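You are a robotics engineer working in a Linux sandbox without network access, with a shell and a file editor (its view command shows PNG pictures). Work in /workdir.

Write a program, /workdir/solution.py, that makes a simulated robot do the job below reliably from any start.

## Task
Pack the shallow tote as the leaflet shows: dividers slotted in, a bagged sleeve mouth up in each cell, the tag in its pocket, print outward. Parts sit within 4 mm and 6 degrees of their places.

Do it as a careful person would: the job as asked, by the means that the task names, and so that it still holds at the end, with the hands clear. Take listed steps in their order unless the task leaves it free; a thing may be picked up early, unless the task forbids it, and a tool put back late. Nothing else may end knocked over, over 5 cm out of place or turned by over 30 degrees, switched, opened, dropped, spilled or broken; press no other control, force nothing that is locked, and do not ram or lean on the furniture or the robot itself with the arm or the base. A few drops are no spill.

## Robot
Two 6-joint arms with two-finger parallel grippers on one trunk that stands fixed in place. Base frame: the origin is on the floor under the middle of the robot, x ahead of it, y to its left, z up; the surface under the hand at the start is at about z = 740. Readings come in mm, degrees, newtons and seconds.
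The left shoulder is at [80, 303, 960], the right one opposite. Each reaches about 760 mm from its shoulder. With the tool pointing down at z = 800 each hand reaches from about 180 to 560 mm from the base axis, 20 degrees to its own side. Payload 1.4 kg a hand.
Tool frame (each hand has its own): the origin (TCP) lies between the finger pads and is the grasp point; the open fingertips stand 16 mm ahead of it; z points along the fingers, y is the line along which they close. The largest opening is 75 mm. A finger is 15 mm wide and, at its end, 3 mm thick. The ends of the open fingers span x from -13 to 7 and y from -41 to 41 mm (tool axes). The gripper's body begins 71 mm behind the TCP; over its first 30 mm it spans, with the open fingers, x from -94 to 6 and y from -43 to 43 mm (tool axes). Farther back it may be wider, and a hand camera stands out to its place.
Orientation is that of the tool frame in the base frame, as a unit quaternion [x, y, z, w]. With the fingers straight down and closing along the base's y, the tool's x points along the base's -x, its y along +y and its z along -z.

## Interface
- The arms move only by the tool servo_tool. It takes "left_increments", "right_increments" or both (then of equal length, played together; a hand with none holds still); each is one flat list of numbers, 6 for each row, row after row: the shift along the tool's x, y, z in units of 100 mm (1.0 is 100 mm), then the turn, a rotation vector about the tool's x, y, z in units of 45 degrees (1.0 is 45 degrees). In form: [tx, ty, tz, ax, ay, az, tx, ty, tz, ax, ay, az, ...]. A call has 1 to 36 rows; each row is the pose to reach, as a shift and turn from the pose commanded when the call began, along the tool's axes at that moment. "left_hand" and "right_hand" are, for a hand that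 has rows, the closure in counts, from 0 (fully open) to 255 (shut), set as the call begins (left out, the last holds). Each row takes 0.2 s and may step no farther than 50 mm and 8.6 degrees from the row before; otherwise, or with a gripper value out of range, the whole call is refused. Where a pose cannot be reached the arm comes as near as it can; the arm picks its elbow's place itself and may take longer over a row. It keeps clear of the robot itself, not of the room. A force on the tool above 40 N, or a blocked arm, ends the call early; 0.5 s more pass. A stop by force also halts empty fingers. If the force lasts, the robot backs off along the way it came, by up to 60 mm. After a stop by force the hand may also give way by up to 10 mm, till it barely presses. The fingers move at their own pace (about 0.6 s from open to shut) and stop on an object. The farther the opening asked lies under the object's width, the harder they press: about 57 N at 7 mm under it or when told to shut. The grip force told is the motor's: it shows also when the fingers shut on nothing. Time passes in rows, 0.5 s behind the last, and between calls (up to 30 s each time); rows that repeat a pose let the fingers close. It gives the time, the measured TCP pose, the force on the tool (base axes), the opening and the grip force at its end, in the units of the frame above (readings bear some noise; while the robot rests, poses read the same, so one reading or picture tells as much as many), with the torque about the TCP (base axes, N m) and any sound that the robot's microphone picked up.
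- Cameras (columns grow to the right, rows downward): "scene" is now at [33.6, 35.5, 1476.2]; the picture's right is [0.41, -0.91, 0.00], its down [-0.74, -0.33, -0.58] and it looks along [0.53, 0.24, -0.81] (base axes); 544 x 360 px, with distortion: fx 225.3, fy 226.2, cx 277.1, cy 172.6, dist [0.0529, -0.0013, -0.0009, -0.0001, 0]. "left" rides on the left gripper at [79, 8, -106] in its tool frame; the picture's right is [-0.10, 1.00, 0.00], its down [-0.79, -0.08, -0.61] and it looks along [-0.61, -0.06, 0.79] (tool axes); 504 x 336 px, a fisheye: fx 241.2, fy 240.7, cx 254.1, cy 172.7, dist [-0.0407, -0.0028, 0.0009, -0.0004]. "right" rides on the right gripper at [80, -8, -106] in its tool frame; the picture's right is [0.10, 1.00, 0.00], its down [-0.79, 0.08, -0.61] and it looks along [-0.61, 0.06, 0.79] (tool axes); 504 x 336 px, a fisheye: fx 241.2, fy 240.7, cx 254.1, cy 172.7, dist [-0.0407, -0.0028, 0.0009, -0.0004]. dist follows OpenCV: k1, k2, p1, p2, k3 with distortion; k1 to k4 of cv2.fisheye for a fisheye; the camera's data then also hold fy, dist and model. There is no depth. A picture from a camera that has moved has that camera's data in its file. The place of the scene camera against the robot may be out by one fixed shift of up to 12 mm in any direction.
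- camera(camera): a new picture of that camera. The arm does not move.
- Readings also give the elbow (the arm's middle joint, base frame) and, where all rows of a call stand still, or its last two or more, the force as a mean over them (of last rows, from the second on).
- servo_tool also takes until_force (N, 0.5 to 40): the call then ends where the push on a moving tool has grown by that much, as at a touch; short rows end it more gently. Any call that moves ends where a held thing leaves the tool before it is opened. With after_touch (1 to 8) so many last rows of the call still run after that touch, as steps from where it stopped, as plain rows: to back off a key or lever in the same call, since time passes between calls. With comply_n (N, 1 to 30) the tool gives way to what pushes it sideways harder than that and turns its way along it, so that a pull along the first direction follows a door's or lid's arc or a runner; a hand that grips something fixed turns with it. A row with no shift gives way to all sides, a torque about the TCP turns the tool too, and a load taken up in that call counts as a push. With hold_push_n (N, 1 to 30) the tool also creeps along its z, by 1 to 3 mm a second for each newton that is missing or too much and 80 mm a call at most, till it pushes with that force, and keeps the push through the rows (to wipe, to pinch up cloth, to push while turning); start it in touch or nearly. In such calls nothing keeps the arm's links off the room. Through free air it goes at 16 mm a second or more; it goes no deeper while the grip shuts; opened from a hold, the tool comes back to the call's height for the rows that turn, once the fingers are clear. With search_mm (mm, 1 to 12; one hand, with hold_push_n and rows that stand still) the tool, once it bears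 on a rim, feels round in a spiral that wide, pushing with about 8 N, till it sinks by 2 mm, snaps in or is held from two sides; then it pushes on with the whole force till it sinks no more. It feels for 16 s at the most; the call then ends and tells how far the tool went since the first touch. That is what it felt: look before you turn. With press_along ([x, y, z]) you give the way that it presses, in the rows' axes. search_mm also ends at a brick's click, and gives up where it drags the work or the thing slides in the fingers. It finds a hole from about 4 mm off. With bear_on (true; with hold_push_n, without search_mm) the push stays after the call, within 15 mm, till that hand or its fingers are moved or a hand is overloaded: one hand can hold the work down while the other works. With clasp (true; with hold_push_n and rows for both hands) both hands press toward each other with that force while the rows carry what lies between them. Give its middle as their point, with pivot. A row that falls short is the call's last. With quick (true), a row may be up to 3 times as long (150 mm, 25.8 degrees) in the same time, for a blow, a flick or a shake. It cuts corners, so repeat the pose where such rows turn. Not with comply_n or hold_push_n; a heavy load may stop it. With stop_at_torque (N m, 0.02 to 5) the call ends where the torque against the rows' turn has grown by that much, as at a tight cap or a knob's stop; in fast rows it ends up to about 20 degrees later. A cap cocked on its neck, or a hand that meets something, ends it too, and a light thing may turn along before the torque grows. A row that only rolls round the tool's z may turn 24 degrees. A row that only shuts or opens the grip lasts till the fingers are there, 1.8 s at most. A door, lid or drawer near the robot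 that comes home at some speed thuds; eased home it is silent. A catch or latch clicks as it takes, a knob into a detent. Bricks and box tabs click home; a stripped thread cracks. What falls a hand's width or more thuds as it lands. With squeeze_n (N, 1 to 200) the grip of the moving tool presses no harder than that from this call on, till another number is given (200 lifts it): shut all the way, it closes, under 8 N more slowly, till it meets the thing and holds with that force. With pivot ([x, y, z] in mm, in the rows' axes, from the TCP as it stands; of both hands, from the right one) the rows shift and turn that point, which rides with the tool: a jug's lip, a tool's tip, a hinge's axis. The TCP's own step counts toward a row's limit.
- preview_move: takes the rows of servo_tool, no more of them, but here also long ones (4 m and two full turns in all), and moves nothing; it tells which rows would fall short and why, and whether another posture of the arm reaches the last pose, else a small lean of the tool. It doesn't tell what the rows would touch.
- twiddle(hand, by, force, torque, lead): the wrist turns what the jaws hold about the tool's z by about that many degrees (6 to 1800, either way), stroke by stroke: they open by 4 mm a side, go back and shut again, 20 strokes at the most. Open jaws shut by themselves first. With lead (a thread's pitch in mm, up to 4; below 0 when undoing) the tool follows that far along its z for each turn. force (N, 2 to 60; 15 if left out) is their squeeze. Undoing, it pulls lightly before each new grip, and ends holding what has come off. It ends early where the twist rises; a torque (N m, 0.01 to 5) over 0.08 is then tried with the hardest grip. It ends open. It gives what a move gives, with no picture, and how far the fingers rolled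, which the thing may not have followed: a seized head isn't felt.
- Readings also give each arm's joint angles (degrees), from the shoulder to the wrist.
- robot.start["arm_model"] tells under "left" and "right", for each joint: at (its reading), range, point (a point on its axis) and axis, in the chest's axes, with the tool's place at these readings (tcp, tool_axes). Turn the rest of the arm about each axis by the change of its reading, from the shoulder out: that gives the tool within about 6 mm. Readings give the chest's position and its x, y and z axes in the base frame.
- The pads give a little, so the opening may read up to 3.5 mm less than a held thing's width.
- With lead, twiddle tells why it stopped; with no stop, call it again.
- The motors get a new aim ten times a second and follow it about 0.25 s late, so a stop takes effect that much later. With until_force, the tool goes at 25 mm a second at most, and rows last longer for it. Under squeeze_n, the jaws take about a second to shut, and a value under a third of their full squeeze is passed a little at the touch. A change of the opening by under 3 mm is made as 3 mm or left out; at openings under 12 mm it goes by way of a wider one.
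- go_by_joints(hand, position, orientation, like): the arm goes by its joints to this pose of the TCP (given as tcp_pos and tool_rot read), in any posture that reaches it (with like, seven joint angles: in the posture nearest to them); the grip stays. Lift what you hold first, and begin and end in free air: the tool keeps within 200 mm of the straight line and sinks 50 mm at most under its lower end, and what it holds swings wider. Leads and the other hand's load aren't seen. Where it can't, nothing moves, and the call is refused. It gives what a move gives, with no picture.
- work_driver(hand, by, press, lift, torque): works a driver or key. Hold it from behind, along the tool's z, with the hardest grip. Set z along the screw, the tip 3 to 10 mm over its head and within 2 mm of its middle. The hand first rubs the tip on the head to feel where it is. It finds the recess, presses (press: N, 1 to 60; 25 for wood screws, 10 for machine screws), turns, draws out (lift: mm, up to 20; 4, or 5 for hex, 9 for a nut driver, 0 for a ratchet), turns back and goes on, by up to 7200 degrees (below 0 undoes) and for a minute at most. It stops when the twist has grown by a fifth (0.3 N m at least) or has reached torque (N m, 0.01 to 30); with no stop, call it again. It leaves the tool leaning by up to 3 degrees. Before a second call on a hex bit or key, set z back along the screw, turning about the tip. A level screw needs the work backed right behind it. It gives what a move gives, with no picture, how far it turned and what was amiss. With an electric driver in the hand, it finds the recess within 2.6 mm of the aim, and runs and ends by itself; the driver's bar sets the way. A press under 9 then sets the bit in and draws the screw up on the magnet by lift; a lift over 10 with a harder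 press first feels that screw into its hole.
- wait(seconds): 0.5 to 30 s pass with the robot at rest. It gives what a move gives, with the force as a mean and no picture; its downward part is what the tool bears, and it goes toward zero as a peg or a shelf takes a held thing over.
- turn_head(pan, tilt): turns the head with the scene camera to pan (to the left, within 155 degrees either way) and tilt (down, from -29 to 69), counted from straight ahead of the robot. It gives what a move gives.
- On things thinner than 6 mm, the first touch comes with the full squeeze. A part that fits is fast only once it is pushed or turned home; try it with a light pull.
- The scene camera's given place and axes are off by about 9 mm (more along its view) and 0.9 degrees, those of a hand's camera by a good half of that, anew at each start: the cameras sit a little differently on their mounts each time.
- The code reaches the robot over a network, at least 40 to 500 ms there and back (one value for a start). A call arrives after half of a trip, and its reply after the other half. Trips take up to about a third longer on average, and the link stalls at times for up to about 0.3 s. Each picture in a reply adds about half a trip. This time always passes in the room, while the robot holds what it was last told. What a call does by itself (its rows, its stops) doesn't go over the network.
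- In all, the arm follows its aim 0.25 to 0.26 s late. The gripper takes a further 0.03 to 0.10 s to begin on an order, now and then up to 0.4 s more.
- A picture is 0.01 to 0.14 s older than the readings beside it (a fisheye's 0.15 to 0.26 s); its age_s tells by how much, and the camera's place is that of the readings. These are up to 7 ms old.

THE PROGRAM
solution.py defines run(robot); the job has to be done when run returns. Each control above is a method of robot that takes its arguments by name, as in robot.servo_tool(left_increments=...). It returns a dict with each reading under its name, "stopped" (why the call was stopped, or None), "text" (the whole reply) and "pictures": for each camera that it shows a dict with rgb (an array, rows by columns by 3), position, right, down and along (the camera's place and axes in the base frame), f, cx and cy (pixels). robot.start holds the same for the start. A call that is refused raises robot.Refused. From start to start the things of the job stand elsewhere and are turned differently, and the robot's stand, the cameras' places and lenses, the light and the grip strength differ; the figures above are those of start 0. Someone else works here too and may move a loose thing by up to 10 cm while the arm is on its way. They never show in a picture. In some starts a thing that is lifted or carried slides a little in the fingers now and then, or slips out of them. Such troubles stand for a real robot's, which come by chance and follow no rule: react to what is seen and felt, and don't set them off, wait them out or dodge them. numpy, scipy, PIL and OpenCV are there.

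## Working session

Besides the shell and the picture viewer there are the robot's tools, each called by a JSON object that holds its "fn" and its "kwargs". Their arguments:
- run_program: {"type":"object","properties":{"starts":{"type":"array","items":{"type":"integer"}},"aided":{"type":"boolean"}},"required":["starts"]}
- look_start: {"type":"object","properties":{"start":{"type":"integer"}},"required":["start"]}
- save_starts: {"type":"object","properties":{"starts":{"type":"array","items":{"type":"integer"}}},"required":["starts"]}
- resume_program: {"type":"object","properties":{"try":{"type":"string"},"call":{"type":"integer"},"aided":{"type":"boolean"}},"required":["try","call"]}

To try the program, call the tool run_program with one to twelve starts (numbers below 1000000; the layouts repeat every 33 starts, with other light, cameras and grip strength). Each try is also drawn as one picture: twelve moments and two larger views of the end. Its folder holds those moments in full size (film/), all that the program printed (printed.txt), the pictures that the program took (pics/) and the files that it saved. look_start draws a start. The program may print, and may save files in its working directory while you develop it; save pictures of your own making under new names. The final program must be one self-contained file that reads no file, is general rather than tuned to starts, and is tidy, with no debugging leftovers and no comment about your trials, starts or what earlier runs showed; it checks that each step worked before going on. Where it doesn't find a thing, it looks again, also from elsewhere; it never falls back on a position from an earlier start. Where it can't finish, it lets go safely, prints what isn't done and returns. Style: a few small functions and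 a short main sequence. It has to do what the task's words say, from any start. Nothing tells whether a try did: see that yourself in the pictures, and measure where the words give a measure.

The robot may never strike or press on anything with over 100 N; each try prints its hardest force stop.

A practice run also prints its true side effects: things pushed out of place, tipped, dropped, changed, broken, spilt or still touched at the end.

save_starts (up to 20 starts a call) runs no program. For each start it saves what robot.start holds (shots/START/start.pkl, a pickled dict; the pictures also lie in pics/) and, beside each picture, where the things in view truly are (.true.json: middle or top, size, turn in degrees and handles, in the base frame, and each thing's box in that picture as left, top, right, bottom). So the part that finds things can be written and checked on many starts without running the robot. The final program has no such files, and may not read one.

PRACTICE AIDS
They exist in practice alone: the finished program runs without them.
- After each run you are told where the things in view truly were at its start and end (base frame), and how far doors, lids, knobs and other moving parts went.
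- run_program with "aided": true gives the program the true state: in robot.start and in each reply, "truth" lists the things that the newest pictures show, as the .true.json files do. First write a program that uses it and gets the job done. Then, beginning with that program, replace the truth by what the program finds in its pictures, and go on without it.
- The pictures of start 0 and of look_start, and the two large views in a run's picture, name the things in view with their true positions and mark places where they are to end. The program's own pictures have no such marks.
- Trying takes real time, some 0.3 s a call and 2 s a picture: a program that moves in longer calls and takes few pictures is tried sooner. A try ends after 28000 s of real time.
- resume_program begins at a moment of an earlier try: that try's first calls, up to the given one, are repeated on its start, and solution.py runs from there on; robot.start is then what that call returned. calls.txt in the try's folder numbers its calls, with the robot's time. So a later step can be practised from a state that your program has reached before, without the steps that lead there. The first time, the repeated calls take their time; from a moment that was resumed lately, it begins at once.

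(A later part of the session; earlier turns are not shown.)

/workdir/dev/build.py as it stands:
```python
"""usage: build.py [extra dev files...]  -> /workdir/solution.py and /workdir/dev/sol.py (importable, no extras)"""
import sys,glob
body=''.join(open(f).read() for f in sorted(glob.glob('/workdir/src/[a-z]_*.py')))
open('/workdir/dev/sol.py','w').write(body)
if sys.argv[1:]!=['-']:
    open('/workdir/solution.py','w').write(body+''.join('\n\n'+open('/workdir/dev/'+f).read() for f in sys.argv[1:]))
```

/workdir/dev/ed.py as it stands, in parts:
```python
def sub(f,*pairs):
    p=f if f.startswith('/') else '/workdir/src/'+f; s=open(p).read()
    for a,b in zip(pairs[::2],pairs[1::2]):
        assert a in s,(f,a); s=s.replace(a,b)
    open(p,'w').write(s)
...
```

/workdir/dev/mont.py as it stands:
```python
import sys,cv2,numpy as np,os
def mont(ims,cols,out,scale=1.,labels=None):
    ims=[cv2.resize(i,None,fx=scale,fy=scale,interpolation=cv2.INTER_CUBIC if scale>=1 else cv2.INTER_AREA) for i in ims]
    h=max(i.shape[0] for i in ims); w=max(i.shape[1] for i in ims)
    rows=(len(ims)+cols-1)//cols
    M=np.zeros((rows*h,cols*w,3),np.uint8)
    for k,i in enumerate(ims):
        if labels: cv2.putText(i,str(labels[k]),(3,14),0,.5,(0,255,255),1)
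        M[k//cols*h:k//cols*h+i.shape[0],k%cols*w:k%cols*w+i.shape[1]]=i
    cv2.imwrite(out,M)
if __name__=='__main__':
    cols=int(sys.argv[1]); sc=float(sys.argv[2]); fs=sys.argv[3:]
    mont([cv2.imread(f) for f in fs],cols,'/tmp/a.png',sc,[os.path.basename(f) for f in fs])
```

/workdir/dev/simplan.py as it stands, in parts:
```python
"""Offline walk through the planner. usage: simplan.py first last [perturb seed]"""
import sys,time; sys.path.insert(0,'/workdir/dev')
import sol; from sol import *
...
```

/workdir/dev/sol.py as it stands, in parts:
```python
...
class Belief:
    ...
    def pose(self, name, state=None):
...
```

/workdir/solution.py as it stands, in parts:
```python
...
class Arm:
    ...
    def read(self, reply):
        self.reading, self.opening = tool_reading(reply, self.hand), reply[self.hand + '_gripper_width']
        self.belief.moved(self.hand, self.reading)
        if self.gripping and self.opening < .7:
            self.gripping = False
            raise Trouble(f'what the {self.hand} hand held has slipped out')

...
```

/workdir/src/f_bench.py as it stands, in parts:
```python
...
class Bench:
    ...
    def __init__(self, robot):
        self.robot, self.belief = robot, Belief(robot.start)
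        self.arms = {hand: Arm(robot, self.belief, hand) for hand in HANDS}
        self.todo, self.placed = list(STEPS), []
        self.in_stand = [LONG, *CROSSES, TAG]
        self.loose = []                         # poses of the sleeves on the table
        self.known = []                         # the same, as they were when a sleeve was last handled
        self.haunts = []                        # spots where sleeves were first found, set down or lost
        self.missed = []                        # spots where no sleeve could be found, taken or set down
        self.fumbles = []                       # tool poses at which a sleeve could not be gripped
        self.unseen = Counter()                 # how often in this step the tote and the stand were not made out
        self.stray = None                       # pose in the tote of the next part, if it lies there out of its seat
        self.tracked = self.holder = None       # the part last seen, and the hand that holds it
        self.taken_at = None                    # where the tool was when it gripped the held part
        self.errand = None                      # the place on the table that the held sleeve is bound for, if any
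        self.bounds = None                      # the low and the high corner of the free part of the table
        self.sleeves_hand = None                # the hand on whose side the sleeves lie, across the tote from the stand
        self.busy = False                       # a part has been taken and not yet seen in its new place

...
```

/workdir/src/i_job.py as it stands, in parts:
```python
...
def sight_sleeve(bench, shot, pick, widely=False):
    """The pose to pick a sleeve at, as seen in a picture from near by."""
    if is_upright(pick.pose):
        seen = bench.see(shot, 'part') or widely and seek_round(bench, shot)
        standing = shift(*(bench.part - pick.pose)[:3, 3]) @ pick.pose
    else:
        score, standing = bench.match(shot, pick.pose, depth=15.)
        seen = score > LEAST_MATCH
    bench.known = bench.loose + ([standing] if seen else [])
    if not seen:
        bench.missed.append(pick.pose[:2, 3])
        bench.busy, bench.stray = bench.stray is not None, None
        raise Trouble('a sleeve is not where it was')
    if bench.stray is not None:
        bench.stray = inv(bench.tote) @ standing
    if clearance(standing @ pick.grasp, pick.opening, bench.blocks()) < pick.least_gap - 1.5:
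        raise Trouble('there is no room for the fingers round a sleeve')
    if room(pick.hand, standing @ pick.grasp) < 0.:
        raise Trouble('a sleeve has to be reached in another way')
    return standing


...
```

{"fn": "run_program", "kwargs": {"starts": [17,22,30,16], "aided": true}}

```text
start 17: the program ran to its end; ended at 311 s after 138 calls; force stops 0; side effects: none; picture: runs/044_start17/film.png
truly, at the start (base frame, mm): shallow blue tote middle [432.0, 53.0, 770.0], turned -90.0 degrees; long divider middle [433.0, -197.0, 768.0], turned 14.0 degrees; cross divider middle [493.0, -231.0, 768.0], turned 14.0 degrees; cross divider middle [505.0, -277.0, 768.0], turned 14.0 degrees; cross divider middle [517.0, -324.0, 768.0], turned 14.0 degrees; green tote tag middle [348.0, -329.0, 783.0], turned -76.0 degrees; small bagged sleeve middle [485.0, 397.0, 755.0], turned 179.0 degrees; small bagged sleeve middle [394.0, 295.0, 755.0], turned 122.0 degrees; small bagged sleeve middle [294.0, 524.0, 755.0], turned 5.0 degrees; small bagged sleeve middle [257.0, 371.0, 755.0], turned -65.0 degrees; small bagged sleeve middle [282.0, 134.0, 755.0], turned -106.0 degrees; small bagged sleeve middle [597.0, 266.0, 755.0], turned 86.0 degrees; small bagged sleeve middle [615.0, 78.0, 755.0], turned -33.0 degrees; small bagged sleeve middle [386.0, 568.0, 755.0], turned 86.0 degrees; divider stand middle [448.0, -267.0, 753.0], turned -76.0 degrees; yellow grease tin middle [365.0, -795.0, 755.0], turned -100.0 degrees
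truly, at the end (base frame, mm): shallow blue tote middle [432.0, 53.0, 770.0], turned -90.0 degrees; long divider middle [433.0, -197.0, 768.0], turned 14.0 degrees; cross divider middle [493.0, -231.0, 768.0], turned 14.0 degrees; cross divider middle [505.0, -277.0, 768.0], turned 14.0 degrees; cross divider middle [517.0, -324.0, 768.0], turned 14.0 degrees; green tote tag middle [348.0, -329.0, 783.0], turned -76.0 degrees; small bagged sleeve middle [485.0, 397.0, 755.0], turned 179.0 degrees; small bagged sleeve middle [388.0, 319.0, 755.0], turned 12.0 degrees; small bagged sleeve middle [387.0, 470.0, 755.0], turned -132.0 degrees; small bagged sleeve middle [257.0, 371.0, 755.0], turned -65.0 degrees; small bagged sleeve middle [282.0, 134.0, 755.0], turned -106.0 degrees; small bagged sleeve middle [597.0, 266.0, 755.0], turned 86.0 degrees; small bagged sleeve middle [615.0, 78.0, 755.0], turned -33.0 degrees; small bagged sleeve middle [386.0, 568.0, 755.0], turned 86.0 degrees; yellow grease tin middle [365.0, -795.0, 755.0], turned -100.0 degrees; blue bearing box middle [320.0, -890.0, 751.0], turned -84.0 degrees
t23 wide search
spoilt [555 608 764] 90
spoilt [405 308 764] 90
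t106 inspect 3 views: up 0.22 inv 0.18 lying 0.45 (rev 0.38) -> (array([397, 307, 764]), 90) truth [396.0, 302.0, 764.0] 90
t119 inspect 3 views: up 0.27 inv 0.20 lying 0.39 (rev 0.39) -> (array([543, 610, 764]), 90) truth [545.0, 601.0, 764.0] 90
t160 inspect 3 views: up 0.49 inv 0.37 lying 0.25 (rev 0.23) -> (array([390, 324, 755]), 0) truth [388.0, 319.0, 755.0] 0
t194 inspect 3 views: up 0.24 inv 0.20 lying 0.47 (rev 0.43) -> (array([492, 548, 764]), 90) truth [495.0, 541.0, 764.0] 90
t209 step 0 set_down what the left hand held has slipped out
Setback: what the left hand held has slipped out.
t232 inspect 3 views: up 0.46 inv 0.57 lying 0.29 (rev 0.23) -> (array([562, 486, 755]), 180) truth [564.0, 477.0, 755.0] 180
t269 inspect 3 views: up 0.25 inv 0.21 lying 0.41 (rev 0.37) -> (array([528, 520, 764]), 90) truth [532.0, 513.0, 764.0] 90
t306 inspect 3 views: up 0.49 inv 0.37 lying 0.26 (rev 0.23) -> (array([384, 474, 755]), 0) truth [387.0, 470.0, 755.0] 0
end []

start 22: the program ran to its end; ended at 53 s after 20 calls; force stops 0; side effects: none; picture: runs/044_start22/film.png
truly, at the start (base frame, mm): shallow blue tote middle [545.0, 109.0, 770.0], turned -85.0 degrees; long divider middle [492.0, -175.0, 768.0], turned 27.0 degrees; cross divider middle [558.0, -195.0, 768.0], turned 27.0 degrees; cross divider middle [580.0, -238.0, 768.0], turned 27.0 degrees; cross divider middle [601.0, -280.0, 768.0], turned 27.0 degrees; green tote tag middle [437.0, -322.0, 783.0], turned -63.0 degrees; small bagged sleeve middle [655.0, 414.0, 755.0], turned 56.0 degrees; small bagged sleeve middle [429.0, 332.0, 755.0], turned -107.0 degrees; small bagged sleeve middle [298.0, 366.0, 755.0], turned -44.0 degrees; small bagged sleeve middle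 [717.0, 287.0, 755.0], turned -19.0 degrees; small bagged sleeve middle [633.0, 528.0, 755.0], turned -44.0 degrees; small bagged sleeve middle [343.0, 491.0, 755.0], turned 135.0 degrees; small bagged sleeve middle [362.0, 166.0, 755.0], turned 47.0 degrees; small bagged sleeve middle [338.0, 279.0, 755.0], turned -15.0 degrees; divider stand middle [522.0, -240.0, 753.0], turned -63.0 degrees; yellow grease tin middle [415.0, -745.0, 755.0], turned -100.0 degrees
truly, at the end (base frame, mm): shallow blue tote middle [545.0, 109.0, 770.0], turned -85.0 degrees; long divider middle [492.0, -175.0, 768.0], turned 27.0 degrees; cross divider middle [558.0, -195.0, 768.0], turned 27.0 degrees; cross divider middle [580.0, -238.0, 768.0], turned 27.0 degrees; cross divider middle [601.0, -280.0, 768.0], turned 27.0 degrees; green tote tag middle [437.0, -322.0, 783.0], turned -63.0 degrees; small bagged sleeve middle [655.0, 414.0, 755.0], turned 56.0 degrees; small bagged sleeve middle [429.0, 332.0, 755.0], turned -107.0 degrees; small bagged sleeve middle [298.0, 366.0, 755.0], turned -44.0 degrees; small bagged sleeve middle [717.0, 287.0, 755.0], turned -19.0 degrees; small bagged sleeve middle [633.0, 528.0, 755.0], turned -44.0 degrees; small bagged sleeve middle [343.0, 491.0, 755.0], turned 135.0 degrees; small bagged sleeve middle [362.0, 166.0, 755.0], turned 47.0 degrees; small bagged sleeve middle [338.0, 279.0, 755.0], turned -15.0 degrees; yellow grease tin middle [415.0, -745.0, 755.0], turned -100.0 degrees; blue bearing box middle [370.0, -840.0, 751.0], turned -84.0 degrees
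t25 wide search
t25 step 0 take_sleeve a sleeve is not where it was
spoiling: a sleeve is not where it was
t48 inspect 3 views: up 0.42 inv 0.30 lying 0.27 (rev 0.20) -> (array([410, 320, 755]), 0) truth [429.0, 332.0, 755.0] 0
end []

start 30: the program ran to its end; ended at 71 s after 30 calls; force stops 0; side effects: none; picture: runs/044_start30/film.png
truly, at the start (base frame, mm): shallow blue tote middle [449.0, 134.0, 770.0], turned -55.0 degrees; long divider middle [425.0, -129.0, 768.0], turned 3.0 degrees; cross divider middle [478.0, -174.0, 768.0], turned 3.0 degrees; cross divider middle [480.0, -222.0, 768.0], turned 3.0 degrees; cross divider middle [483.0, -270.0, 768.0], turned 3.0 degrees; green tote tag middle [316.0, -243.0, 783.0], turned -87.0 degrees; small bagged sleeve middle [601.0, 596.0, 755.0], turned -27.0 degrees; small bagged sleeve middle [370.0, 532.0, 755.0], turned 156.0 degrees; small bagged sleeve middle [341.0, 638.0, 755.0], turned 48.0 degrees; small bagged sleeve middle [385.0, 393.0, 755.0], turned 103.0 degrees; small bagged sleeve middle [468.0, 499.0, 755.0], turned 107.0 degrees; small bagged sleeve middle [273.0, 409.0, 755.0], turned 68.0 degrees; small bagged sleeve middle [633.0, 405.0, 755.0], turned 150.0 degrees; small bagged sleeve middle [536.0, 397.0, 755.0], turned -69.0 degrees; divider stand middle [427.0, -201.0, 753.0], turned -87.0 degrees; yellow grease tin middle [365.0, -695.0, 755.0], turned -100.0 degrees
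truly, at the end (base frame, mm): shallow blue tote middle [449.0, 134.0, 770.0], turned -55.0 degrees; long divider middle [425.0, -129.0, 768.0], turned 3.0 degrees; cross divider middle [478.0, -174.0, 768.0], turned 3.0 degrees; cross divider middle [480.0, -222.0, 768.0], turned 3.0 degrees; cross divider middle [483.0, -270.0, 768.0], turned 3.0 degrees; green tote tag middle [316.0, -243.0, 783.0], turned -87.0 degrees; small bagged sleeve middle [601.0, 596.0, 755.0], turned -27.0 degrees; small bagged sleeve middle [394.0, 560.0, 755.0], turned 158.0 degrees; small bagged sleeve middle [341.0, 638.0, 755.0], turned 48.0 degrees; small bagged sleeve middle [385.0, 393.0, 755.0], turned 103.0 degrees; small bagged sleeve middle [468.0, 499.0, 755.0], turned 107.0 degrees; small bagged sleeve middle [273.0, 409.0, 755.0], turned 68.0 degrees; small bagged sleeve middle [633.0, 405.0, 755.0], turned 150.0 degrees; small bagged sleeve middle [536.0, 397.0, 755.0], turned -69.0 degrees; yellow grease tin middle [365.0, -695.0, 755.0], turned -100.0 degrees; blue bearing box middle [320.0, -790.0, 751.0], turned -84.0 degrees
t37 step 0 set_down what the left hand held has slipped out
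spoiling: what the left hand held has slipped out
t66 inspect 3 views: up 0.48 inv 0.34 lying 0.26 (rev 0.22) -> (array([382, 562, 755]), 0) truth [394.0, 560.0, 755.0] 0
end []

start 16: the program ran to its end; ended at 216 s after 93 calls; force stops 0; side effects: none; picture: runs/044_start16/film.png
truly, at the start (base frame, mm): shallow blue tote middle [539.0, -44.0, 770.0], turned -6.0 degrees; long divider middle [456.0, -271.0, 768.0], turned 12.0 degrees; cross divider middle [515.0, -307.0, 768.0], turned 12.0 degrees; cross divider middle [525.0, -354.0, 768.0], turned 12.0 degrees; cross divider middle [535.0, -401.0, 768.0], turned 12.0 degrees; green tote tag middle [365.0, -399.0, 783.0], turned -78.0 degrees; small bagged sleeve middle [459.0, 260.0, 755.0], turned 89.0 degrees; small bagged sleeve middle [402.0, 175.0, 755.0], turned -23.0 degrees; small bagged sleeve middle [340.0, 271.0, 755.0], turned 47.0 degrees; small bagged sleeve middle [380.0, 361.0, 755.0], turned 69.0 degrees; small bagged sleeve middle [665.0, 198.0, 755.0], turned 76.0 degrees; small bagged sleeve middle [381.0, 459.0, 755.0], turned 98.0 degrees; small bagged sleeve middle [493.0, 348.0, 755.0], turned -114.0 degrees; small bagged sleeve middle [629.0, 411.0, 755.0], turned -93.0 degrees; divider stand middle [468.0, -342.0, 753.0], turned -78.0 degrees
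truly, at the end (base frame, mm): shallow blue tote middle [539.0, -44.0, 770.0], turned -6.0 degrees; long divider middle [456.0, -271.0, 768.0], turned 12.0 degrees; cross divider middle [515.0, -307.0, 768.0], turned 12.0 degrees; cross divider middle [525.0, -354.0, 768.0], turned 12.0 degrees; cross divider middle [535.0, -401.0, 768.0], turned 12.0 degrees; green tote tag middle [365.0, -399.0, 783.0], turned -78.0 degrees; small bagged sleeve middle [459.0, 260.0, 755.0], turned 89.0 degrees; small bagged sleeve middle [399.0, 180.0, 755.0], turned -29.0 degrees; small bagged sleeve middle [340.0, 271.0, 755.0], turned 47.0 degrees; small bagged sleeve middle [380.0, 361.0, 755.0], turned 69.0 degrees; small bagged sleeve middle [665.0, 198.0, 755.0], turned 76.0 degrees; small bagged sleeve middle [391.0, 487.0, 755.0], turned 67.0 degrees; small bagged sleeve middle [493.0, 348.0, 755.0], turned -114.0 degrees; small bagged sleeve middle [629.0, 411.0, 755.0], turned -93.0 degrees
spoilt [395 175 764] 90
spoilt [380 475 764] 90
t120 inspect 3 views: up 0.29 inv 0.22 lying 0.49 (rev 0.40) -> (array([386, 476, 764]), 90) truth [390.0, 473.0, 764.0] 90
t135 inspect 3 views: up 0.28 inv 0.21 lying 0.45 (rev 0.33) -> (array([401, 176, 764]), 90) truth [402.0, 179.0, 764.0] 90
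t174 inspect 3 views: up 0.50 inv 0.33 lying 0.27 (rev 0.24) -> (array([386, 490, 755]), 0) truth [391.0, 487.0, 755.0] 0
t210 inspect 3 views: up 0.49 inv 0.33 lying 0.29 (rev 0.24) -> (array([397, 180, 755]), 0) truth [399.0, 180.0, 755.0] 0
end []
```

```bash
cd /workdir; for s in 17 30 16; do grep -h "sight\|grip\|!!\|REPLY" runs/044_start$s/log.txt | grep -v "70.0\|58.0" | cut -c1-200; echo; done; sed -n 1,40p runs/044_start22/log.txt | cut -c1-200
```

```text
[13 t30] grip left 0.0 47.3
[20 t46] sight 0.44 [300 548 764] -> [294 549 764] flat [296 552 764]
[23 t52] grip left 0.0 29.5
[34 t72] grip left 0.0 46.8
[56 t126] sight 0.56 [397 307 764] -> [396 305 764] flat [396 303 764]
[59 t131] grip left 0.0 47.0
[73 t166] sight 0.45 [543 610 764] -> [541 610 764] flat [543 612 764]
[76 t172] grip left 0.0 29.5
[89 t202] sight 0.57 [492 548 764] -> [491 549 764] flat [487 554 764]
[92 t207] grip left 0.0 47.3
[93 t209] REPLY servo_tool stopped in row 5 (left hand): the held thing left the tool; the commanded pose is now the measured one | clock: 209.2 left_tcp_pos: [48 {}
[93 t209] !! set_down what the left hand held has slipped out
[107 t238] sight 0.53 [562 486 755] -> [565 487 755] flat [565 487 755]
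[110 t243] grip left 0.0 47.3
[123 t276] sight 0.49 [528 520 764] -> [529 526 764] flat [528 529 764]
[126 t281] grip left 0.0 47.5

[15 t35] grip left 0.0 47.2
[16 t37] REPLY servo_tool stopped in row 5 (left hand): the held thing left the tool; the commanded pose is now the measured one | clock: 36.9 left_tcp_pos: [360 {}
[16 t37] !! set_down what the left hand held has slipped out

[16 t38] grip right 0.0 46.8
[23 t56] sight 0.41 [335 40 764] -> [335 35 764] flat [336 36 764]
[26 t62] grip right 0.0 29.6
[37 t80] grip left 0.0 47.1
[59 t136] grip left 63.0 63.1
[61 t141] sight 0.3 [386 476 764] -> [385 475 764] flat [385 475 764]
[65 t148] grip left 0.0 47.3
[78 t180] sight 0.55 [401 176 764] -> [401 178 764] flat [401 177 764]
[81 t185] grip left 0.0 47.3

[0 t0] f1 r right ok 76 0.84/0.84 [5.4 -0.5 -10.1 -0.1 0 0.1] m1.7 
[0 t0] f2 l left ok 78 0.87/0.87 [3.8 -1.6 -1.5 0.3 -0.1 -0.1] m1.2 
[0 t0] == survey step 0
[1 t4] mv r 13 [135 -580 990] miss [0.7 2 0] [-0.2 0.3 -0.1] room 39 w 75.0 
[2 t8] mv l 15 [135 580 990] miss [-0.8 -0.3 -1] [-0.1 0.1 -0.1] room 19 w 75.0 
[4 t9] f3 s tote ok 175 0.98/0.97 [0.5 17.4 -15.3 -0.5 -0.2 -0.2] m2.1 [539.8 88.9 275.2]
[4 t9] f4 s stand ok 387 0.59/0.55 [-1.9 -5.3 2.1 -0.2 0.1 -0.6] m0.6 [512 -258.8 26.4]
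[4 t9] pocket scene 2.9
[5 t16] mv l 25 [374 184 910] miss [0.9 1.1 0.4] [-0.2 -0.2 -0.2] room 48 w 75.0 
[6 t16] f5 l tote ok 108 0.99/0.99 [-10 26 18.4 5.6 2.1 -2.6] m2.7 [538.8 95.9 274.8]
[6 t16] f6 l tote FAIL 12 0.11/0.00 [0.1 -0.1 -0.4 0.2 0 -0.1] m1.1 [538.8 95.9 274.8]
[6 t16] pocket left 2.6
[6 t16] == take_sleeve step 0
[7 t18] grip left 70.0 70.0
[8 t25] mv l 30 [428 330 832] miss [0.1 -0.6 0.9] [0.1 -0.3 0.3] room 23 w 70.0 
[9 t25] f7 l tote ok 88 1.00/1.00 [-5.4 -4.9 -13.8 -0.7 0.5 0] m2.4 [531.2 99.8 274.8]
[9 t25] f8 l tote FAIL 22 0.40/0.37 [0 0.1 0 0 0 0] m0.2 [531.2 99.8 274.8]
[9 t25] f9 l part FAIL W(37) 40 0.28/0.22 [-1.5 15.4 -1.2 -0.1 0 0] m1.3 at [428 324 770] err [-1 -8 0] tilt 0/0
[9 t25] f10 l part FAIL 37 0.26/0.20 [-1.5 15.3 -0.5 0 0 0] m1.9 at [428 324 770] err [-1 -8 0] tilt 0/0
[9 t25] wide 0.2101209208165355 [415 323.5]
[9 t25] f11 l part FAIL W(39) 40 0.28/0.22 [-1 2.5 -1.4 -0.2 0 0] m0.6 at [415 323.5 770] err [-14 -8 0] tilt 0/0
[9 t25] f12 l part FAIL 39 0.27/0.21 [-1 2.4 -1 -0.1 0 0] m0.6 at [415 323.5 770] err [-14 -8 0] tilt 0/0
[9 t25] !! take_sleeve a sleeve is not where it was
[9 t25] == recover step 0
[9 t25] == survey step 0
[10 t30] mv l 16 [135 580 990] miss [0.2 -0.3 0.3] [-0.2 0.1 -0.1] room 16 w 70.0 
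[12 t31] f13 s tote ok 174 0.98/0.96 [0.8 7.2 -0.3 -0.1 0 0] m0.7 [531.6 100.1 275]
[12 t31] f14 s stand ok 389 0.59/0.53 [-1.5 -5.3 0.4 0 0.1 -0.4] m0.5 [503.1 -249.6 26.5]
[12 t31] == inspect [420 328 755]
[13 t36] mv l 17 [428 287 855] miss [-1.3 -1.3 -0.6] [-0.4 0.1 0.3] room 48 w 70.0 
[15 t43] mv l 20 [380 342 855] miss [-0.3 0.6 -0.1] [-0.1 0.1 0] room 49 w 70.0 
[17 t48] mv l 11 [389 301 855] miss [0.1 0.4 0.2] [0.1 -0.1 0.2] room 76 w 70.0 
[18 t48] inspect 3 views: up 0.42 inv 0.30 lying 0.27 (rev 0.20) -> (array([410, 320, 755]), 0) truth [429.0, 332.0, 755.0] 0
[19 t53] mv l 15 [135 580 990] miss [-1.2 -0.2 -2.2] [0 -0.2 -0.2] room 48 w 70.0 
```

```bash
cd /workdir; grep -B3 "held thing left" runs/0[34]*/log.txt | grep "held thing left\|grip " | sed 's/; the commanded.*//' | cut -c6-150 | tail -70; python dev/fits.py 044_start22 2 2 9 11
```

```text
030_start102/log.txt-[205 t407] grip left 0.0 47.2
030_start102/log.txt:[206 t408] REPLY servo_tool stopped in row 4 (left hand): the held thing left the tool
030_start102/log.txt-[294 t598] grip left 0.0 47.2
030_start102/log.txt:[295 t600] REPLY servo_tool stopped in row 4 (left hand): the held thing left the tool
030_start102/log.txt-[331 t672] grip left 0.0 47.0
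030_start102/log.txt:[332 t674] REPLY servo_tool stopped in row 4 (left hand): the held thing left the tool
030_start114/log.txt-[190 t314] grip left 0.0 46.6
030_start114/log.txt:[191 t315] REPLY servo_tool stopped in row 4 (left hand): the held thing left the tool
030_start114/log.txt-[233 t386] grip left 0.0 47.0
030_start114/log.txt:[234 t390] REPLY servo_tool stopped in row 12 (left hand): the held thing left the tool
032_start120/log.txt-[157 t265] grip left 0.0 46.9
032_start120/log.txt:[159 t273] REPLY servo_tool stopped in row 5 (left hand): the held thing left the tool
032_start120/log.txt-[313 t518] grip left 0.0 47.1
032_start120/log.txt:[314 t520] REPLY servo_tool stopped in row 4 (left hand): the held thing left the tool
032_start127/log.txt-[111 t231] grip left 0.0 47.0
032_start127/log.txt:[112 t234] REPLY servo_tool stopped in row 10 (left hand): the held thing left the tool
032_start127/log.txt-[191 t404] grip left 0.0 47.0
032_start127/log.txt:[192 t406] REPLY servo_tool stopped in row 4 (left hand): the held thing left the tool
042_start141/log.txt-[191 t352] grip left 0.0 46.8
042_start141/log.txt:[192 t354] REPLY servo_tool stopped in row 5 (left hand): the held thing left the tool
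042_start141/log.txt-[446 t866] grip right 0.0 47.1
042_start141/log.txt:[447 t868] REPLY servo_tool stopped in row 5 (right hand): the held thing left the tool
042_start141/log.txt-[822 t1670] grip right 0.0 47.1
042_start141/log.txt:[823 t1672] REPLY servo_tool stopped in row 5 (right hand): the held thing left the tool
043_start144/log.txt-[215 t414] grip left 0.0 47.1
043_start144/log.txt:[216 t416] REPLY servo_tool stopped in row 6 (left hand): the held thing left the tool
043_start149/log.txt-[122 t194] grip left 0.0 46.7
043_start149/log.txt:[124 t203] REPLY servo_tool stopped in row 5 (left hand): the held thing left the tool
043_start149/log.txt-[178 t295] grip left 0.0 46.7
043_start149/log.txt:[179 t296] REPLY servo_tool stopped in row 4 (left hand): the held thing left the tool
044_start17/log.txt-[92 t207] grip left 0.0 47.3
044_start17/log.txt:[93 t209] REPLY servo_tool stopped in row 5 (left hand): the held thing left the tool
044_start30/log.txt-[15 t35] grip left 0.0 47.2
044_start30/log.txt:[16 t37] REPLY servo_tool stopped in row 5 (left hand): the held thing left the tool
```

View /tmp/a.png

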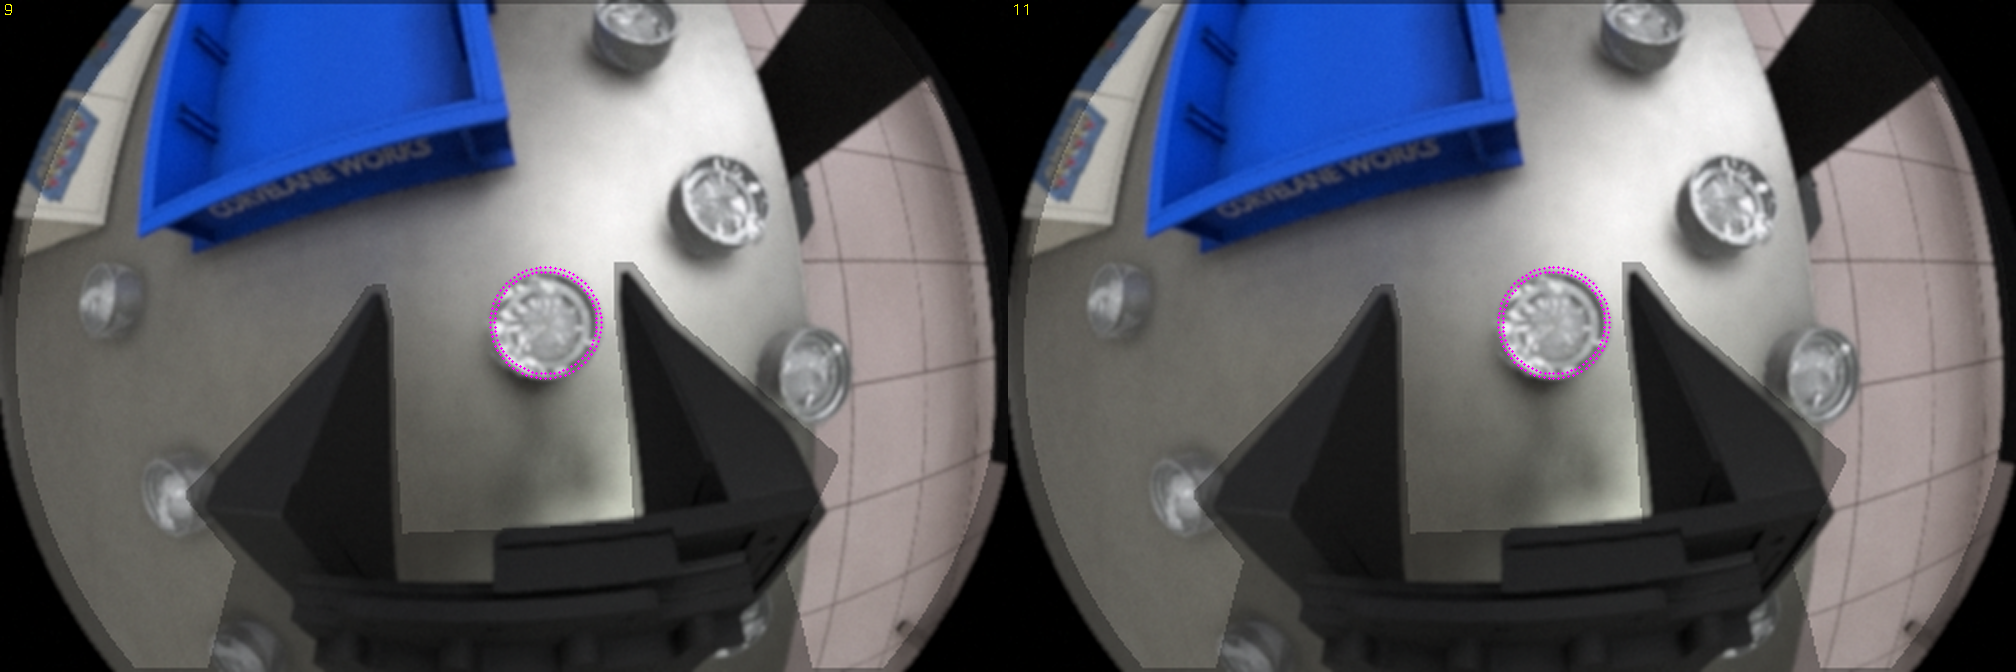

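```bash
cd /workdir; cat > /tmp/e.py <<'E'
import sys; sys.path.insert(0,'/workdir/dev')
from ed import *
sub('i_job.py','''        bench.missed.append(pick.pose[:2, 3])
''','''        bench.missed.append(pick.pose[:2, 3])
        bench.fumbles.append(pick.pose @ pick.grasp)
''')
sub('f_bench.py','at which a sleeve could not be gripped','at which a sleeve could not be seen or gripped')
E
python /tmp/e.py; python dev/build.py -; (python dev/simplan.py 0 17 5 > /tmp/p1.txt & python dev/simplan.py 17 33 5 > /tmp/p2.txt; wait); cat /tmp/p1.txt /tmp/p2.txt | grep -c .; grep FAIL /tmp/p1.txt /tmp/p2.txt; python dev/build.py log.py
```

```text
33
```

{"fn": "run_program", "kwargs": {"starts": [149,144,127,120,114,102], "aided": true}}

```text
start 149: the program ran to its end; ended at 594 s after 340 calls; force stops 0; side effects: none; picture: runs/045_start149/film.png
truly, at the start (base frame, mm): shallow blue tote middle [432.0, 53.0, 770.0], turned -90.0 degrees; long divider middle [433.0, -197.0, 768.0], turned 14.0 degrees; cross divider middle [493.0, -231.0, 768.0], turned 14.0 degrees; cross divider middle [505.0, -277.0, 768.0], turned 14.0 degrees; cross divider middle [517.0, -324.0, 768.0], turned 14.0 degrees; green tote tag middle [348.0, -329.0, 783.0], turned -76.0 degrees; small bagged sleeve middle [485.0, 397.0, 755.0], turned 179.0 degrees; small bagged sleeve middle [394.0, 295.0, 755.0], turned 122.0 degrees; small bagged sleeve middle [294.0, 524.0, 755.0], turned 5.0 degrees; small bagged sleeve middle [257.0, 371.0, 755.0], turned -65.0 degrees; small bagged sleeve middle [282.0, 134.0, 755.0], turned -106.0 degrees; small bagged sleeve middle [597.0, 266.0, 755.0], turned 86.0 degrees; small bagged sleeve middle [615.0, 78.0, 755.0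], turned -33.0 degrees; small bagged sleeve middle [386.0, 568.0, 755.0], turned 86.0 degrees; divider stand middle [448.0, -267.0, 753.0], turned -76.0 degrees; yellow grease tin middle [365.0, -795.0, 755.0], turned -100.0 degrees
truly, at the end (base frame, mm): shallow blue tote middle [432.0, 53.0, 770.0], turned -90.0 degrees; long divider middle [436.0, 54.0, 764.0], turned 90.0 degrees; cross divider middle [437.0, 53.0, 764.0], turned 0.0 degrees; cross divider middle [437.0, 122.0, 764.0], turned 0.0 degrees; cross divider middle [437.0, -16.0, 764.0], turned 0.0 degrees; green tote tag middle [334.0, 53.0, 785.0], turned -90.0 degrees; small bagged sleeve middle [481.0, 88.0, 759.0], turned 58.0 degrees; small bagged sleeve middle [479.0, -51.0, 759.0], turned 45.0 degrees; small bagged sleeve middle [391.0, 158.0, 759.0], turned -131.0 degrees; small bagged sleeve middle [391.0, 18.0, 759.0], turned 144.0 degrees; small bagged sleeve middle [391.0, 87.0, 759.0], turned 163.0 degrees; small bagged sleeve middle [481.0, 157.0, 759.0], turned 10.0 degrees; small bagged sleeve middle [392.0, -50.0, 759.0], turned -139.0 degrees; small bagged sleeve middle [482.0, 18.0, 759.0], turned -4.0 degrees; yellow grease tin middle [365.0, -795.0, 755.0], turned -100.0 degrees; blue bearing box middle [320.0, -890.0, 751.0], turned -84.0 degrees
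t258 step 6 set_in_cell what the left hand held has slipped out
Setback: what the left hand held has slipped out.
t279 inspect 3 views: up 0.50 inv 0.35 lying 0.27 (rev 0.24) -> (array([392, 554, 755]), 0) truth [383.0, 562.0, 755.0] 0
errors 1.0 1.0 1.0 1.0 0.5 0.7 1.6 1.5 1.1 0.7 0.7 1.1 0.2
calls 340 shots 136 clock 593.9 real 602

start 144: the program ran to its end; ended at 661 s after 343 calls; force stops 0; side effects: none; picture: runs/045_start144/film.png
truly, at the start (base frame, mm): shallow blue tote middle [469.0, 78.0, 770.0], turned -168.0 degrees; long divider middle [450.0, -128.0, 768.0], turned -11.0 degrees; cross divider middle [490.0, -185.0, 768.0], turned -11.0 degrees; cross divider middle [481.0, -232.0, 768.0], turned -11.0 degrees; cross divider middle [472.0, -279.0, 768.0], turned -11.0 degrees; green tote tag middle [317.0, -212.0, 783.0], turned -101.0 degrees; small bagged sleeve middle [358.0, 306.0, 755.0], turned 71.0 degrees; small bagged sleeve middle [553.0, 467.0, 755.0], turned -84.0 degrees; small bagged sleeve middle [397.0, 661.0, 755.0], turned -12.0 degrees; small bagged sleeve middle [292.0, 537.0, 755.0], turned -34.0 degrees; small bagged sleeve middle [424.0, 475.0, 755.0], turned 13.0 degrees; small bagged sleeve middle [549.0, 316.0, 755.0], turned 39.0 degrees; small bagged sleeve middle [274.0, 319.0, 755.0], turned 141.0 degrees; small bagged sleeve middle [442.0, 365.0, 755.0], turned 67.0 degrees; divider stand middle [434.0, -199.0, 753.0], turned -101.0 degrees; yellow grease tin middle [365.0, -695.0, 755.0], turned -100.0 degrees
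truly, at the end (base frame, mm): shallow blue tote middle [425.0, 126.0, 770.0], turned -91.0 degrees; long divider middle [428.0, 126.0, 764.0], turned 89.0 degrees; cross divider middle [429.0, 126.0, 764.0], turned 179.0 degrees; cross divider middle [430.0, 195.0, 764.0], turned -1.0 degrees; cross divider middle [428.0, 57.0, 764.0], turned -1.0 degrees; green tote tag middle [327.0, 128.0, 785.0], turned -91.0 degrees; small bagged sleeve middle [383.0, 92.0, 759.0], turned -20.0 degrees; small bagged sleeve middle [474.0, 229.0, 759.0], turned -175.0 degrees; small bagged sleeve middle [474.0, 161.0, 759.0], turned -132.0 degrees; small bagged sleeve middle [384.0, 160.0, 759.0], turned -171.0 degrees; small bagged sleeve middle [471.0, 21.0, 759.0], turned -94.0 degrees; small bagged sleeve middle [473.0, 92.0, 759.0], turned -37.0 degrees; small bagged sleeve middle [384.0, 24.0, 759.0], turned 155.0 degrees; small bagged sleeve middle [385.0, 232.0, 759.0], turned -39.0 degrees; yellow grease tin middle [365.0, -695.0, 755.0], turned -100.0 degrees; blue bearing box middle [320.0, -790.0, 751.0], turned -84.0 degrees
Setback: the sleeve's seat is out of reach.
errors 1.0 0.1 0.2 0.2 1.3 1.4 1.3 0.7 1.9 1.6 0.9 1.8 0.3
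calls 343 shots 139 clock 660.0 real 636

start 127: the program ran to its end; ended at 905 s after 432 calls; force stops 0; side effects: none; picture: runs/045_start127/film.png
truly, at the start (base frame, mm): shallow blue tote middle [515.0, -13.0, 770.0], turned 79.0 degrees; long divider middle [453.0, -252.0, 768.0], turned -10.0 degrees; cross divider middle [494.0, -308.0, 768.0], turned -10.0 degrees; cross divider middle [486.0, -355.0, 768.0], turned -10.0 degrees; cross divider middle [478.0, -403.0, 768.0], turned -10.0 degrees; green tote tag middle [322.0, -338.0, 783.0], turned -100.0 degrees; small bagged sleeve middle [339.0, 60.0, 755.0], turned -162.0 degrees; small bagged sleeve middle [440.0, 242.0, 755.0], turned -142.0 degrees; small bagged sleeve middle [377.0, 359.0, 755.0], turned -125.0 degrees; small bagged sleeve middle [527.0, 331.0, 755.0], turned -84.0 degrees; small bagged sleeve middle [295.0, 245.0, 755.0], turned -155.0 degrees; small bagged sleeve middle [338.0, 471.0, 755.0], turned 79.0 degrees; small bagged sleeve middle [525.0, 202.0, 755.0], turned -113.0 degrees; small bagged sleeve middle [329.0, 163.0, 755.0], turned -108.0 degrees; divider stand middle [438.0, -323.0, 753.0], turned -100.0 degrees
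truly, at the end (base frame, mm): shallow blue tote middle [432.0, 13.0, 770.0], turned 71.0 degrees; long divider middle [429.0, 15.0, 764.0], turned 71.0 degrees; cross divider middle [429.0, 15.0, 764.0], turned -19.0 degrees; cross divider middle [406.0, -51.0, 764.0], turned -19.0 degrees; cross divider middle [452.0, 80.0, 764.0], turned -19.0 degrees; green tote tag middle [525.0, -19.0, 785.0], turned 71.0 degrees; small bagged sleeve middle [398.0, 62.0, 759.0], turned 119.0 degrees; small bagged sleeve middle [422.0, 129.0, 759.0], turned 123.0 degrees; small bagged sleeve middle [460.0, -32.0, 759.0], turned -70.0 degrees; small bagged sleeve middle [377.0, -2.0, 759.0], turned 166.0 degrees; small bagged sleeve middle [504.0, 100.0, 759.0], turned -36.0 degrees; small bagged sleeve middle [437.0, -96.0, 759.0], turned -46.0 degrees; small bagged sleeve middle [355.0, -68.0, 759.0], turned 152.0 degrees; small bagged sleeve middle [481.0, 32.0, 759.0], turned -68.0 degrees; yellow grease tin middle [365.0, -845.0, 755.0], turned -100.0 degrees
errors 1.0 1.0 0.3 1.4 3.1 2.8 0.9 2.7 2.6 1.2 0.7 1.9 0.2
calls 432 shots 175 clock 904.6 real 868

start 120: the program ran to its end; ended at 591 s after 335 calls; force stops 0; side effects: none; picture: runs/045_start120/film.png
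truly, at the start (base frame, mm): shallow blue tote middle [469.0, 45.0, 770.0], turned -95.0 degrees; long divider middle [439.0, -223.0, 768.0], turned -10.0 degrees; cross divider middle [480.0, -279.0, 768.0], turned -10.0 degrees; cross divider middle [472.0, -326.0, 768.0], turned -10.0 degrees; cross divider middle [464.0, -373.0, 768.0], turned -10.0 degrees; green tote tag middle [308.0, -308.0, 783.0], turned -100.0 degrees; small bagged sleeve middle [552.0, 257.0, 755.0], turned -103.0 degrees; small bagged sleeve middle [623.0, 516.0, 755.0], turned -56.0 degrees; small bagged sleeve middle [404.0, 304.0, 755.0], turned 34.0 degrees; small bagged sleeve middle [295.0, 137.0, 755.0], turned -111.0 degrees; small bagged sleeve middle [281.0, 249.0, 755.0], turned -37.0 degrees; small bagged sleeve middle [445.0, 462.0, 755.0], turned 138.0 degrees; small bagged sleeve middle [636.0, 248.0, 755.0], turned -167.0 degrees; small bagged sleeve middle [299.0, 376.0, 755.0], turned -160.0 degrees; divider stand middle [424.0, -293.0, 753.0], turned -100.0 degrees
truly, at the end (base frame, mm): shallow blue tote middle [452.0, 44.0, 770.0], turned -90.0 degrees; long divider middle [456.0, 44.0, 764.0], turned 90.0 degrees; cross divider middle [455.0, 44.0, 764.0], turned 0.0 degrees; cross divider middle [456.0, 113.0, 764.0], turned 0.0 degrees; cross divider middle [456.0, -25.0, 764.0], turned 0.0 degrees; green tote tag middle [353.0, 43.0, 785.0], turned -90.0 degrees; small bagged sleeve middle [501.0, 76.0, 759.0], turned -177.0 degrees; small bagged sleeve middle [412.0, -61.0, 759.0], turned -176.0 degrees; small bagged sleeve middle [499.0, -60.0, 759.0], turned -40.0 degrees; small bagged sleeve middle [411.0, 146.0, 759.0], turned -170.0 degrees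; small bagged sleeve middle [410.0, 9.0, 759.0], turned -66.0 degrees; small bagged sleeve middle [500.0, 8.0, 759.0], turned 34.0 degrees; small bagged sleeve middle [499.0, 147.0, 759.0], turned 119.0 degrees; small bagged sleeve middle [411.0, 77.0, 759.0], turned 66.0 degrees; yellow grease tin middle [365.0, -795.0, 755.0], turned -100.0 degrees; blue bearing box middle [320.0, -890.0, 751.0], turned -84.0 degrees
errors 0.0 1.0 0.0 0.0 1.8 2.5 1.6 1.5 2.1 1.6 1.6 1.1 1.3
calls 335 shots 131 clock 590.3 real 582

start 114: the program ran to its end; ended at 634 s after 365 calls; force stops 0; side effects: none; picture: runs/045_start114/film.png
truly, at the start (base frame, mm): shallow blue tote middle [339.0, -46.0, 770.0], turned -79.0 degrees; long divider middle [482.0, -262.0, 768.0], turned 0.0 degrees; cross divider middle [531.0, -311.0, 768.0], turned 0.0 degrees; cross divider middle [531.0, -359.0, 768.0], turned 0.0 degrees; cross divider middle [530.0, -407.0, 768.0], turned 0.0 degrees; green tote tag middle [366.0, -369.0, 783.0], turned -90.0 degrees; small bagged sleeve middle [492.0, 474.0, 755.0], turned 170.0 degrees; small bagged sleeve middle [243.0, 388.0, 755.0], turned -150.0 degrees; small bagged sleeve middle [293.0, 535.0, 755.0], turned 62.0 degrees; small bagged sleeve middle [570.0, 278.0, 755.0], turned 71.0 degrees; small bagged sleeve middle [418.0, 335.0, 755.0], turned 12.0 degrees; small bagged sleeve middle [537.0, 171.0, 755.0], turned -57.0 degrees; small bagged sleeve middle [233.0, 202.0, 755.0], turned 135.0 degrees; small bagged sleeve middle [419.0, 201.0, 755.0], turned -100.0 degrees; divider stand middle [479.0, -334.0, 753.0], turned -90.0 degrees
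truly, at the end (base frame, mm): shallow blue tote middle [342.0, -46.0, 770.0], turned -79.0 degrees; long divider middle [346.0, -46.0, 764.0], turned 101.0 degrees; cross divider middle [346.0, -46.0, 764.0], turned 11.0 degrees; cross divider middle [333.0, 22.0, 764.0], turned 11.0 degrees; cross divider middle [359.0, -114.0, 764.0], turned 11.0 degrees; green tote tag middle [246.0, -65.0, 785.0], turned -79.0 degrees; small bagged sleeve middle [398.0, -72.0, 759.0], turned 76.0 degrees; small bagged sleeve middle [310.0, -87.0, 759.0], turned 69.0 degrees; small bagged sleeve middle [297.0, -19.0, 759.0], turned -61.0 degrees; small bagged sleeve middle [371.0, 64.0, 759.0], turned 9.0 degrees; small bagged sleeve middle [285.0, 49.0, 759.0], turned -67.0 degrees; small bagged sleeve middle [384.0, -3.0, 759.0], turned -90.0 degrees; small bagged sleeve middle [323.0, -156.0, 759.0], turned 57.0 degrees; small bagged sleeve middle [411.0, -139.0, 759.0], turned -148.0 degrees; yellow grease tin middle [315.0, -845.0, 755.0], turned -100.0 degrees
t351 step 8 set_in_cell what the left hand held has slipped out
Setback: what the left hand held has slipped out.
t374 inspect 3 views: up 0.48 inv 0.35 lying 0.26 (rev 0.25) -> (array([404, 339, 755]), 0) truth [408.0, 333.0, 755.0] 0
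errors 0.8 0.8 0.6 1.0 1.8 1.0 2.3 1.6 2.7 1.6 1.3 0.9 0.5
calls 365 shots 152 clock 633.8 real 658

start 102: the program ran to its end; ended at 732 s after 366 calls; force stops 0; side effects: none; picture: runs/045_start102/film.png
truly, at the start (base frame, mm): shallow blue tote middle [448.0, 141.0, 770.0], turned -91.0 degrees; long divider middle [456.0, -104.0, 768.0], turned 5.0 degrees; cross divider middle [510.0, -148.0, 768.0], turned 5.0 degrees; cross divider middle [514.0, -196.0, 768.0], turned 5.0 degrees; cross divider middle [518.0, -243.0, 768.0], turned 5.0 degrees; green tote tag middle [350.0, -220.0, 783.0], turned -85.0 degrees; small bagged sleeve middle [300.0, 192.0, 755.0], turned -87.0 degrees; small bagged sleeve middle [321.0, 597.0, 755.0], turned 175.0 degrees; small bagged sleeve middle [367.0, 403.0, 755.0], turned 161.0 degrees; small bagged sleeve middle [453.0, 343.0, 755.0], turned 54.0 degrees; small bagged sleeve middle [483.0, 672.0, 755.0], turned -98.0 degrees; small bagged sleeve middle [259.0, 400.0, 755.0], turned -26.0 degrees; small bagged sleeve middle [608.0, 71.0, 755.0], turned 141.0 degrees; small bagged sleeve middle [524.0, 424.0, 755.0], turned -177.0 degrees; yellow grease tin middle [365.0, -695.0, 755.0], turned -100.0 degrees; divider stand middle [460.0, -176.0, 753.0], turned -85.0 degrees
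truly, at the end (base frame, mm): shallow blue tote middle [412.0, 110.0, 770.0], turned -70.0 degrees; long divider middle [416.0, 111.0, 764.0], turned -70.0 degrees; cross divider middle [416.0, 112.0, 764.0], turned 20.0 degrees; cross divider middle [392.0, 176.0, 764.0], turned 20.0 degrees; cross divider middle [439.0, 47.0, 764.0], turned 20.0 degrees; green tote tag middle [320.0, 76.0, 785.0], turned -70.0 degrees; small bagged sleeve middle [471.0, 94.0, 759.0], turned -141.0 degrees; small bagged sleeve middle [494.0, 30.0, 759.0], turned 62.0 degrees; small bagged sleeve middle [363.0, 129.0, 759.0], turned 77.0 degrees; small bagged sleeve middle [339.0, 193.0, 759.0], turned -30.0 degrees; small bagged sleeve middle [422.0, 223.0, 759.0], turned 163.0 degrees; small bagged sleeve middle [385.0, 64.0, 759.0], turned -155.0 degrees; small bagged sleeve middle [411.0, -1.0, 759.0], turned 71.0 degrees; small bagged sleeve middle [446.0, 159.0, 759.0], turned 85.0 degrees; yellow grease tin middle [365.0, -695.0, 755.0], turned -100.0 degrees; blue bearing box middle [320.0, -790.0, 751.0], turned -84.0 degrees
t558 step 11 set_in_cell what the left hand held has slipped out
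Setback: what the left hand held has slipped out.
t585 inspect 3 views: up 0.45 inv 0.32 lying 0.28 (rev 0.21) -> (array([542, 246, 755]), 0) truth [552.0, 234.0, 755.0] 0
errors 0.4 0.7 0.3 0.6 1.3 0.2 1.6 1.4 1.1 1.0 0.8 1.6 0.5
calls 366 shots 145 clock 731.8 real 704
```

```bash
cd /workdir; python dev/build.py; cp solution.py dev/solution_v8.py; rm -rf dev/src_v8; cp -r src dev/src_v8; wc solution.py; sed -n 1,35p solution.py; grep -n -i "open(\|pickle\|truth\|debug\|trial\b\|TODO\|start [0-9]" solution.py | grep -v "bench.todo\|self.todo"; python -m pyflakes solution.py 2>&1 | head; awk 'length>140' solution.py | wc -l; python - <<'E'
import re
s=open('/workdir/solution.py').read()
names=set(re.findall(r'^\s*def (\w+)',s,re.M))|set(re.findall(r'^([A-Z_]+) =',s,re.M))
print([n for n in names if len(re.findall(r'\b'+n+r'\b',s))<2])
E
```

```text
 1925 11589 93266 solution.py
"""Packs the shallow tote: the long divider, three cross dividers, a sleeve in each cell, and the tag.

Edge models of the things are fitted to the pictures, and a Kalman filter learns from the fits both where the things
are and how far the arms and cameras are off. The tote is dragged where a seat is out of reach. Each part is watched
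as it goes in and looked at once it is let go; after a setback the table is looked over afresh.
"""
import copy
from collections import Counter, namedtuple
from contextlib import suppress
from functools import partial

import cv2
import numpy as np
from scipy.sparse import coo_matrix
from scipy.sparse.csgraph import dijkstra
from scipy.spatial import cKDTree
from scipy.spatial.transform import Rotation

# Lengths are in mm and angles in degrees. Poses are 4 x 4 matrices, or arrays of them.
TABLE = 740.
HANDS = ('right', 'left')
OTHER = {'right': 'left', 'left': 'right'}
SIDE = {'right': -1., 'left': 1.}
X, Y, Z = 0, 1, 2


# ---------------------------------------------------------------- geometry

def shift(x=0., y=0., z=0.):
    offset = np.stack(np.broadcast_arrays(x, y, z), -1)
    pose = np.tile(np.eye(4), offset.shape[:-1] + (1, 1))
    pose[..., :3, 3] = offset
    return pose


484:def best_trial(strength, jacobian, spread, gate):
525:        guess = np.zeros(len(points)) if final else best_trial(strength, jacobian, search, gate)
1183:    def trial(guess):
1189:        fit = trial(guess).fit(shot, name, model)
1192:    best = trial(max(guesses, key=found)) if len(guesses) else None
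python3.13: No module named pyflakes
1
['__getitem__', 'run']
```

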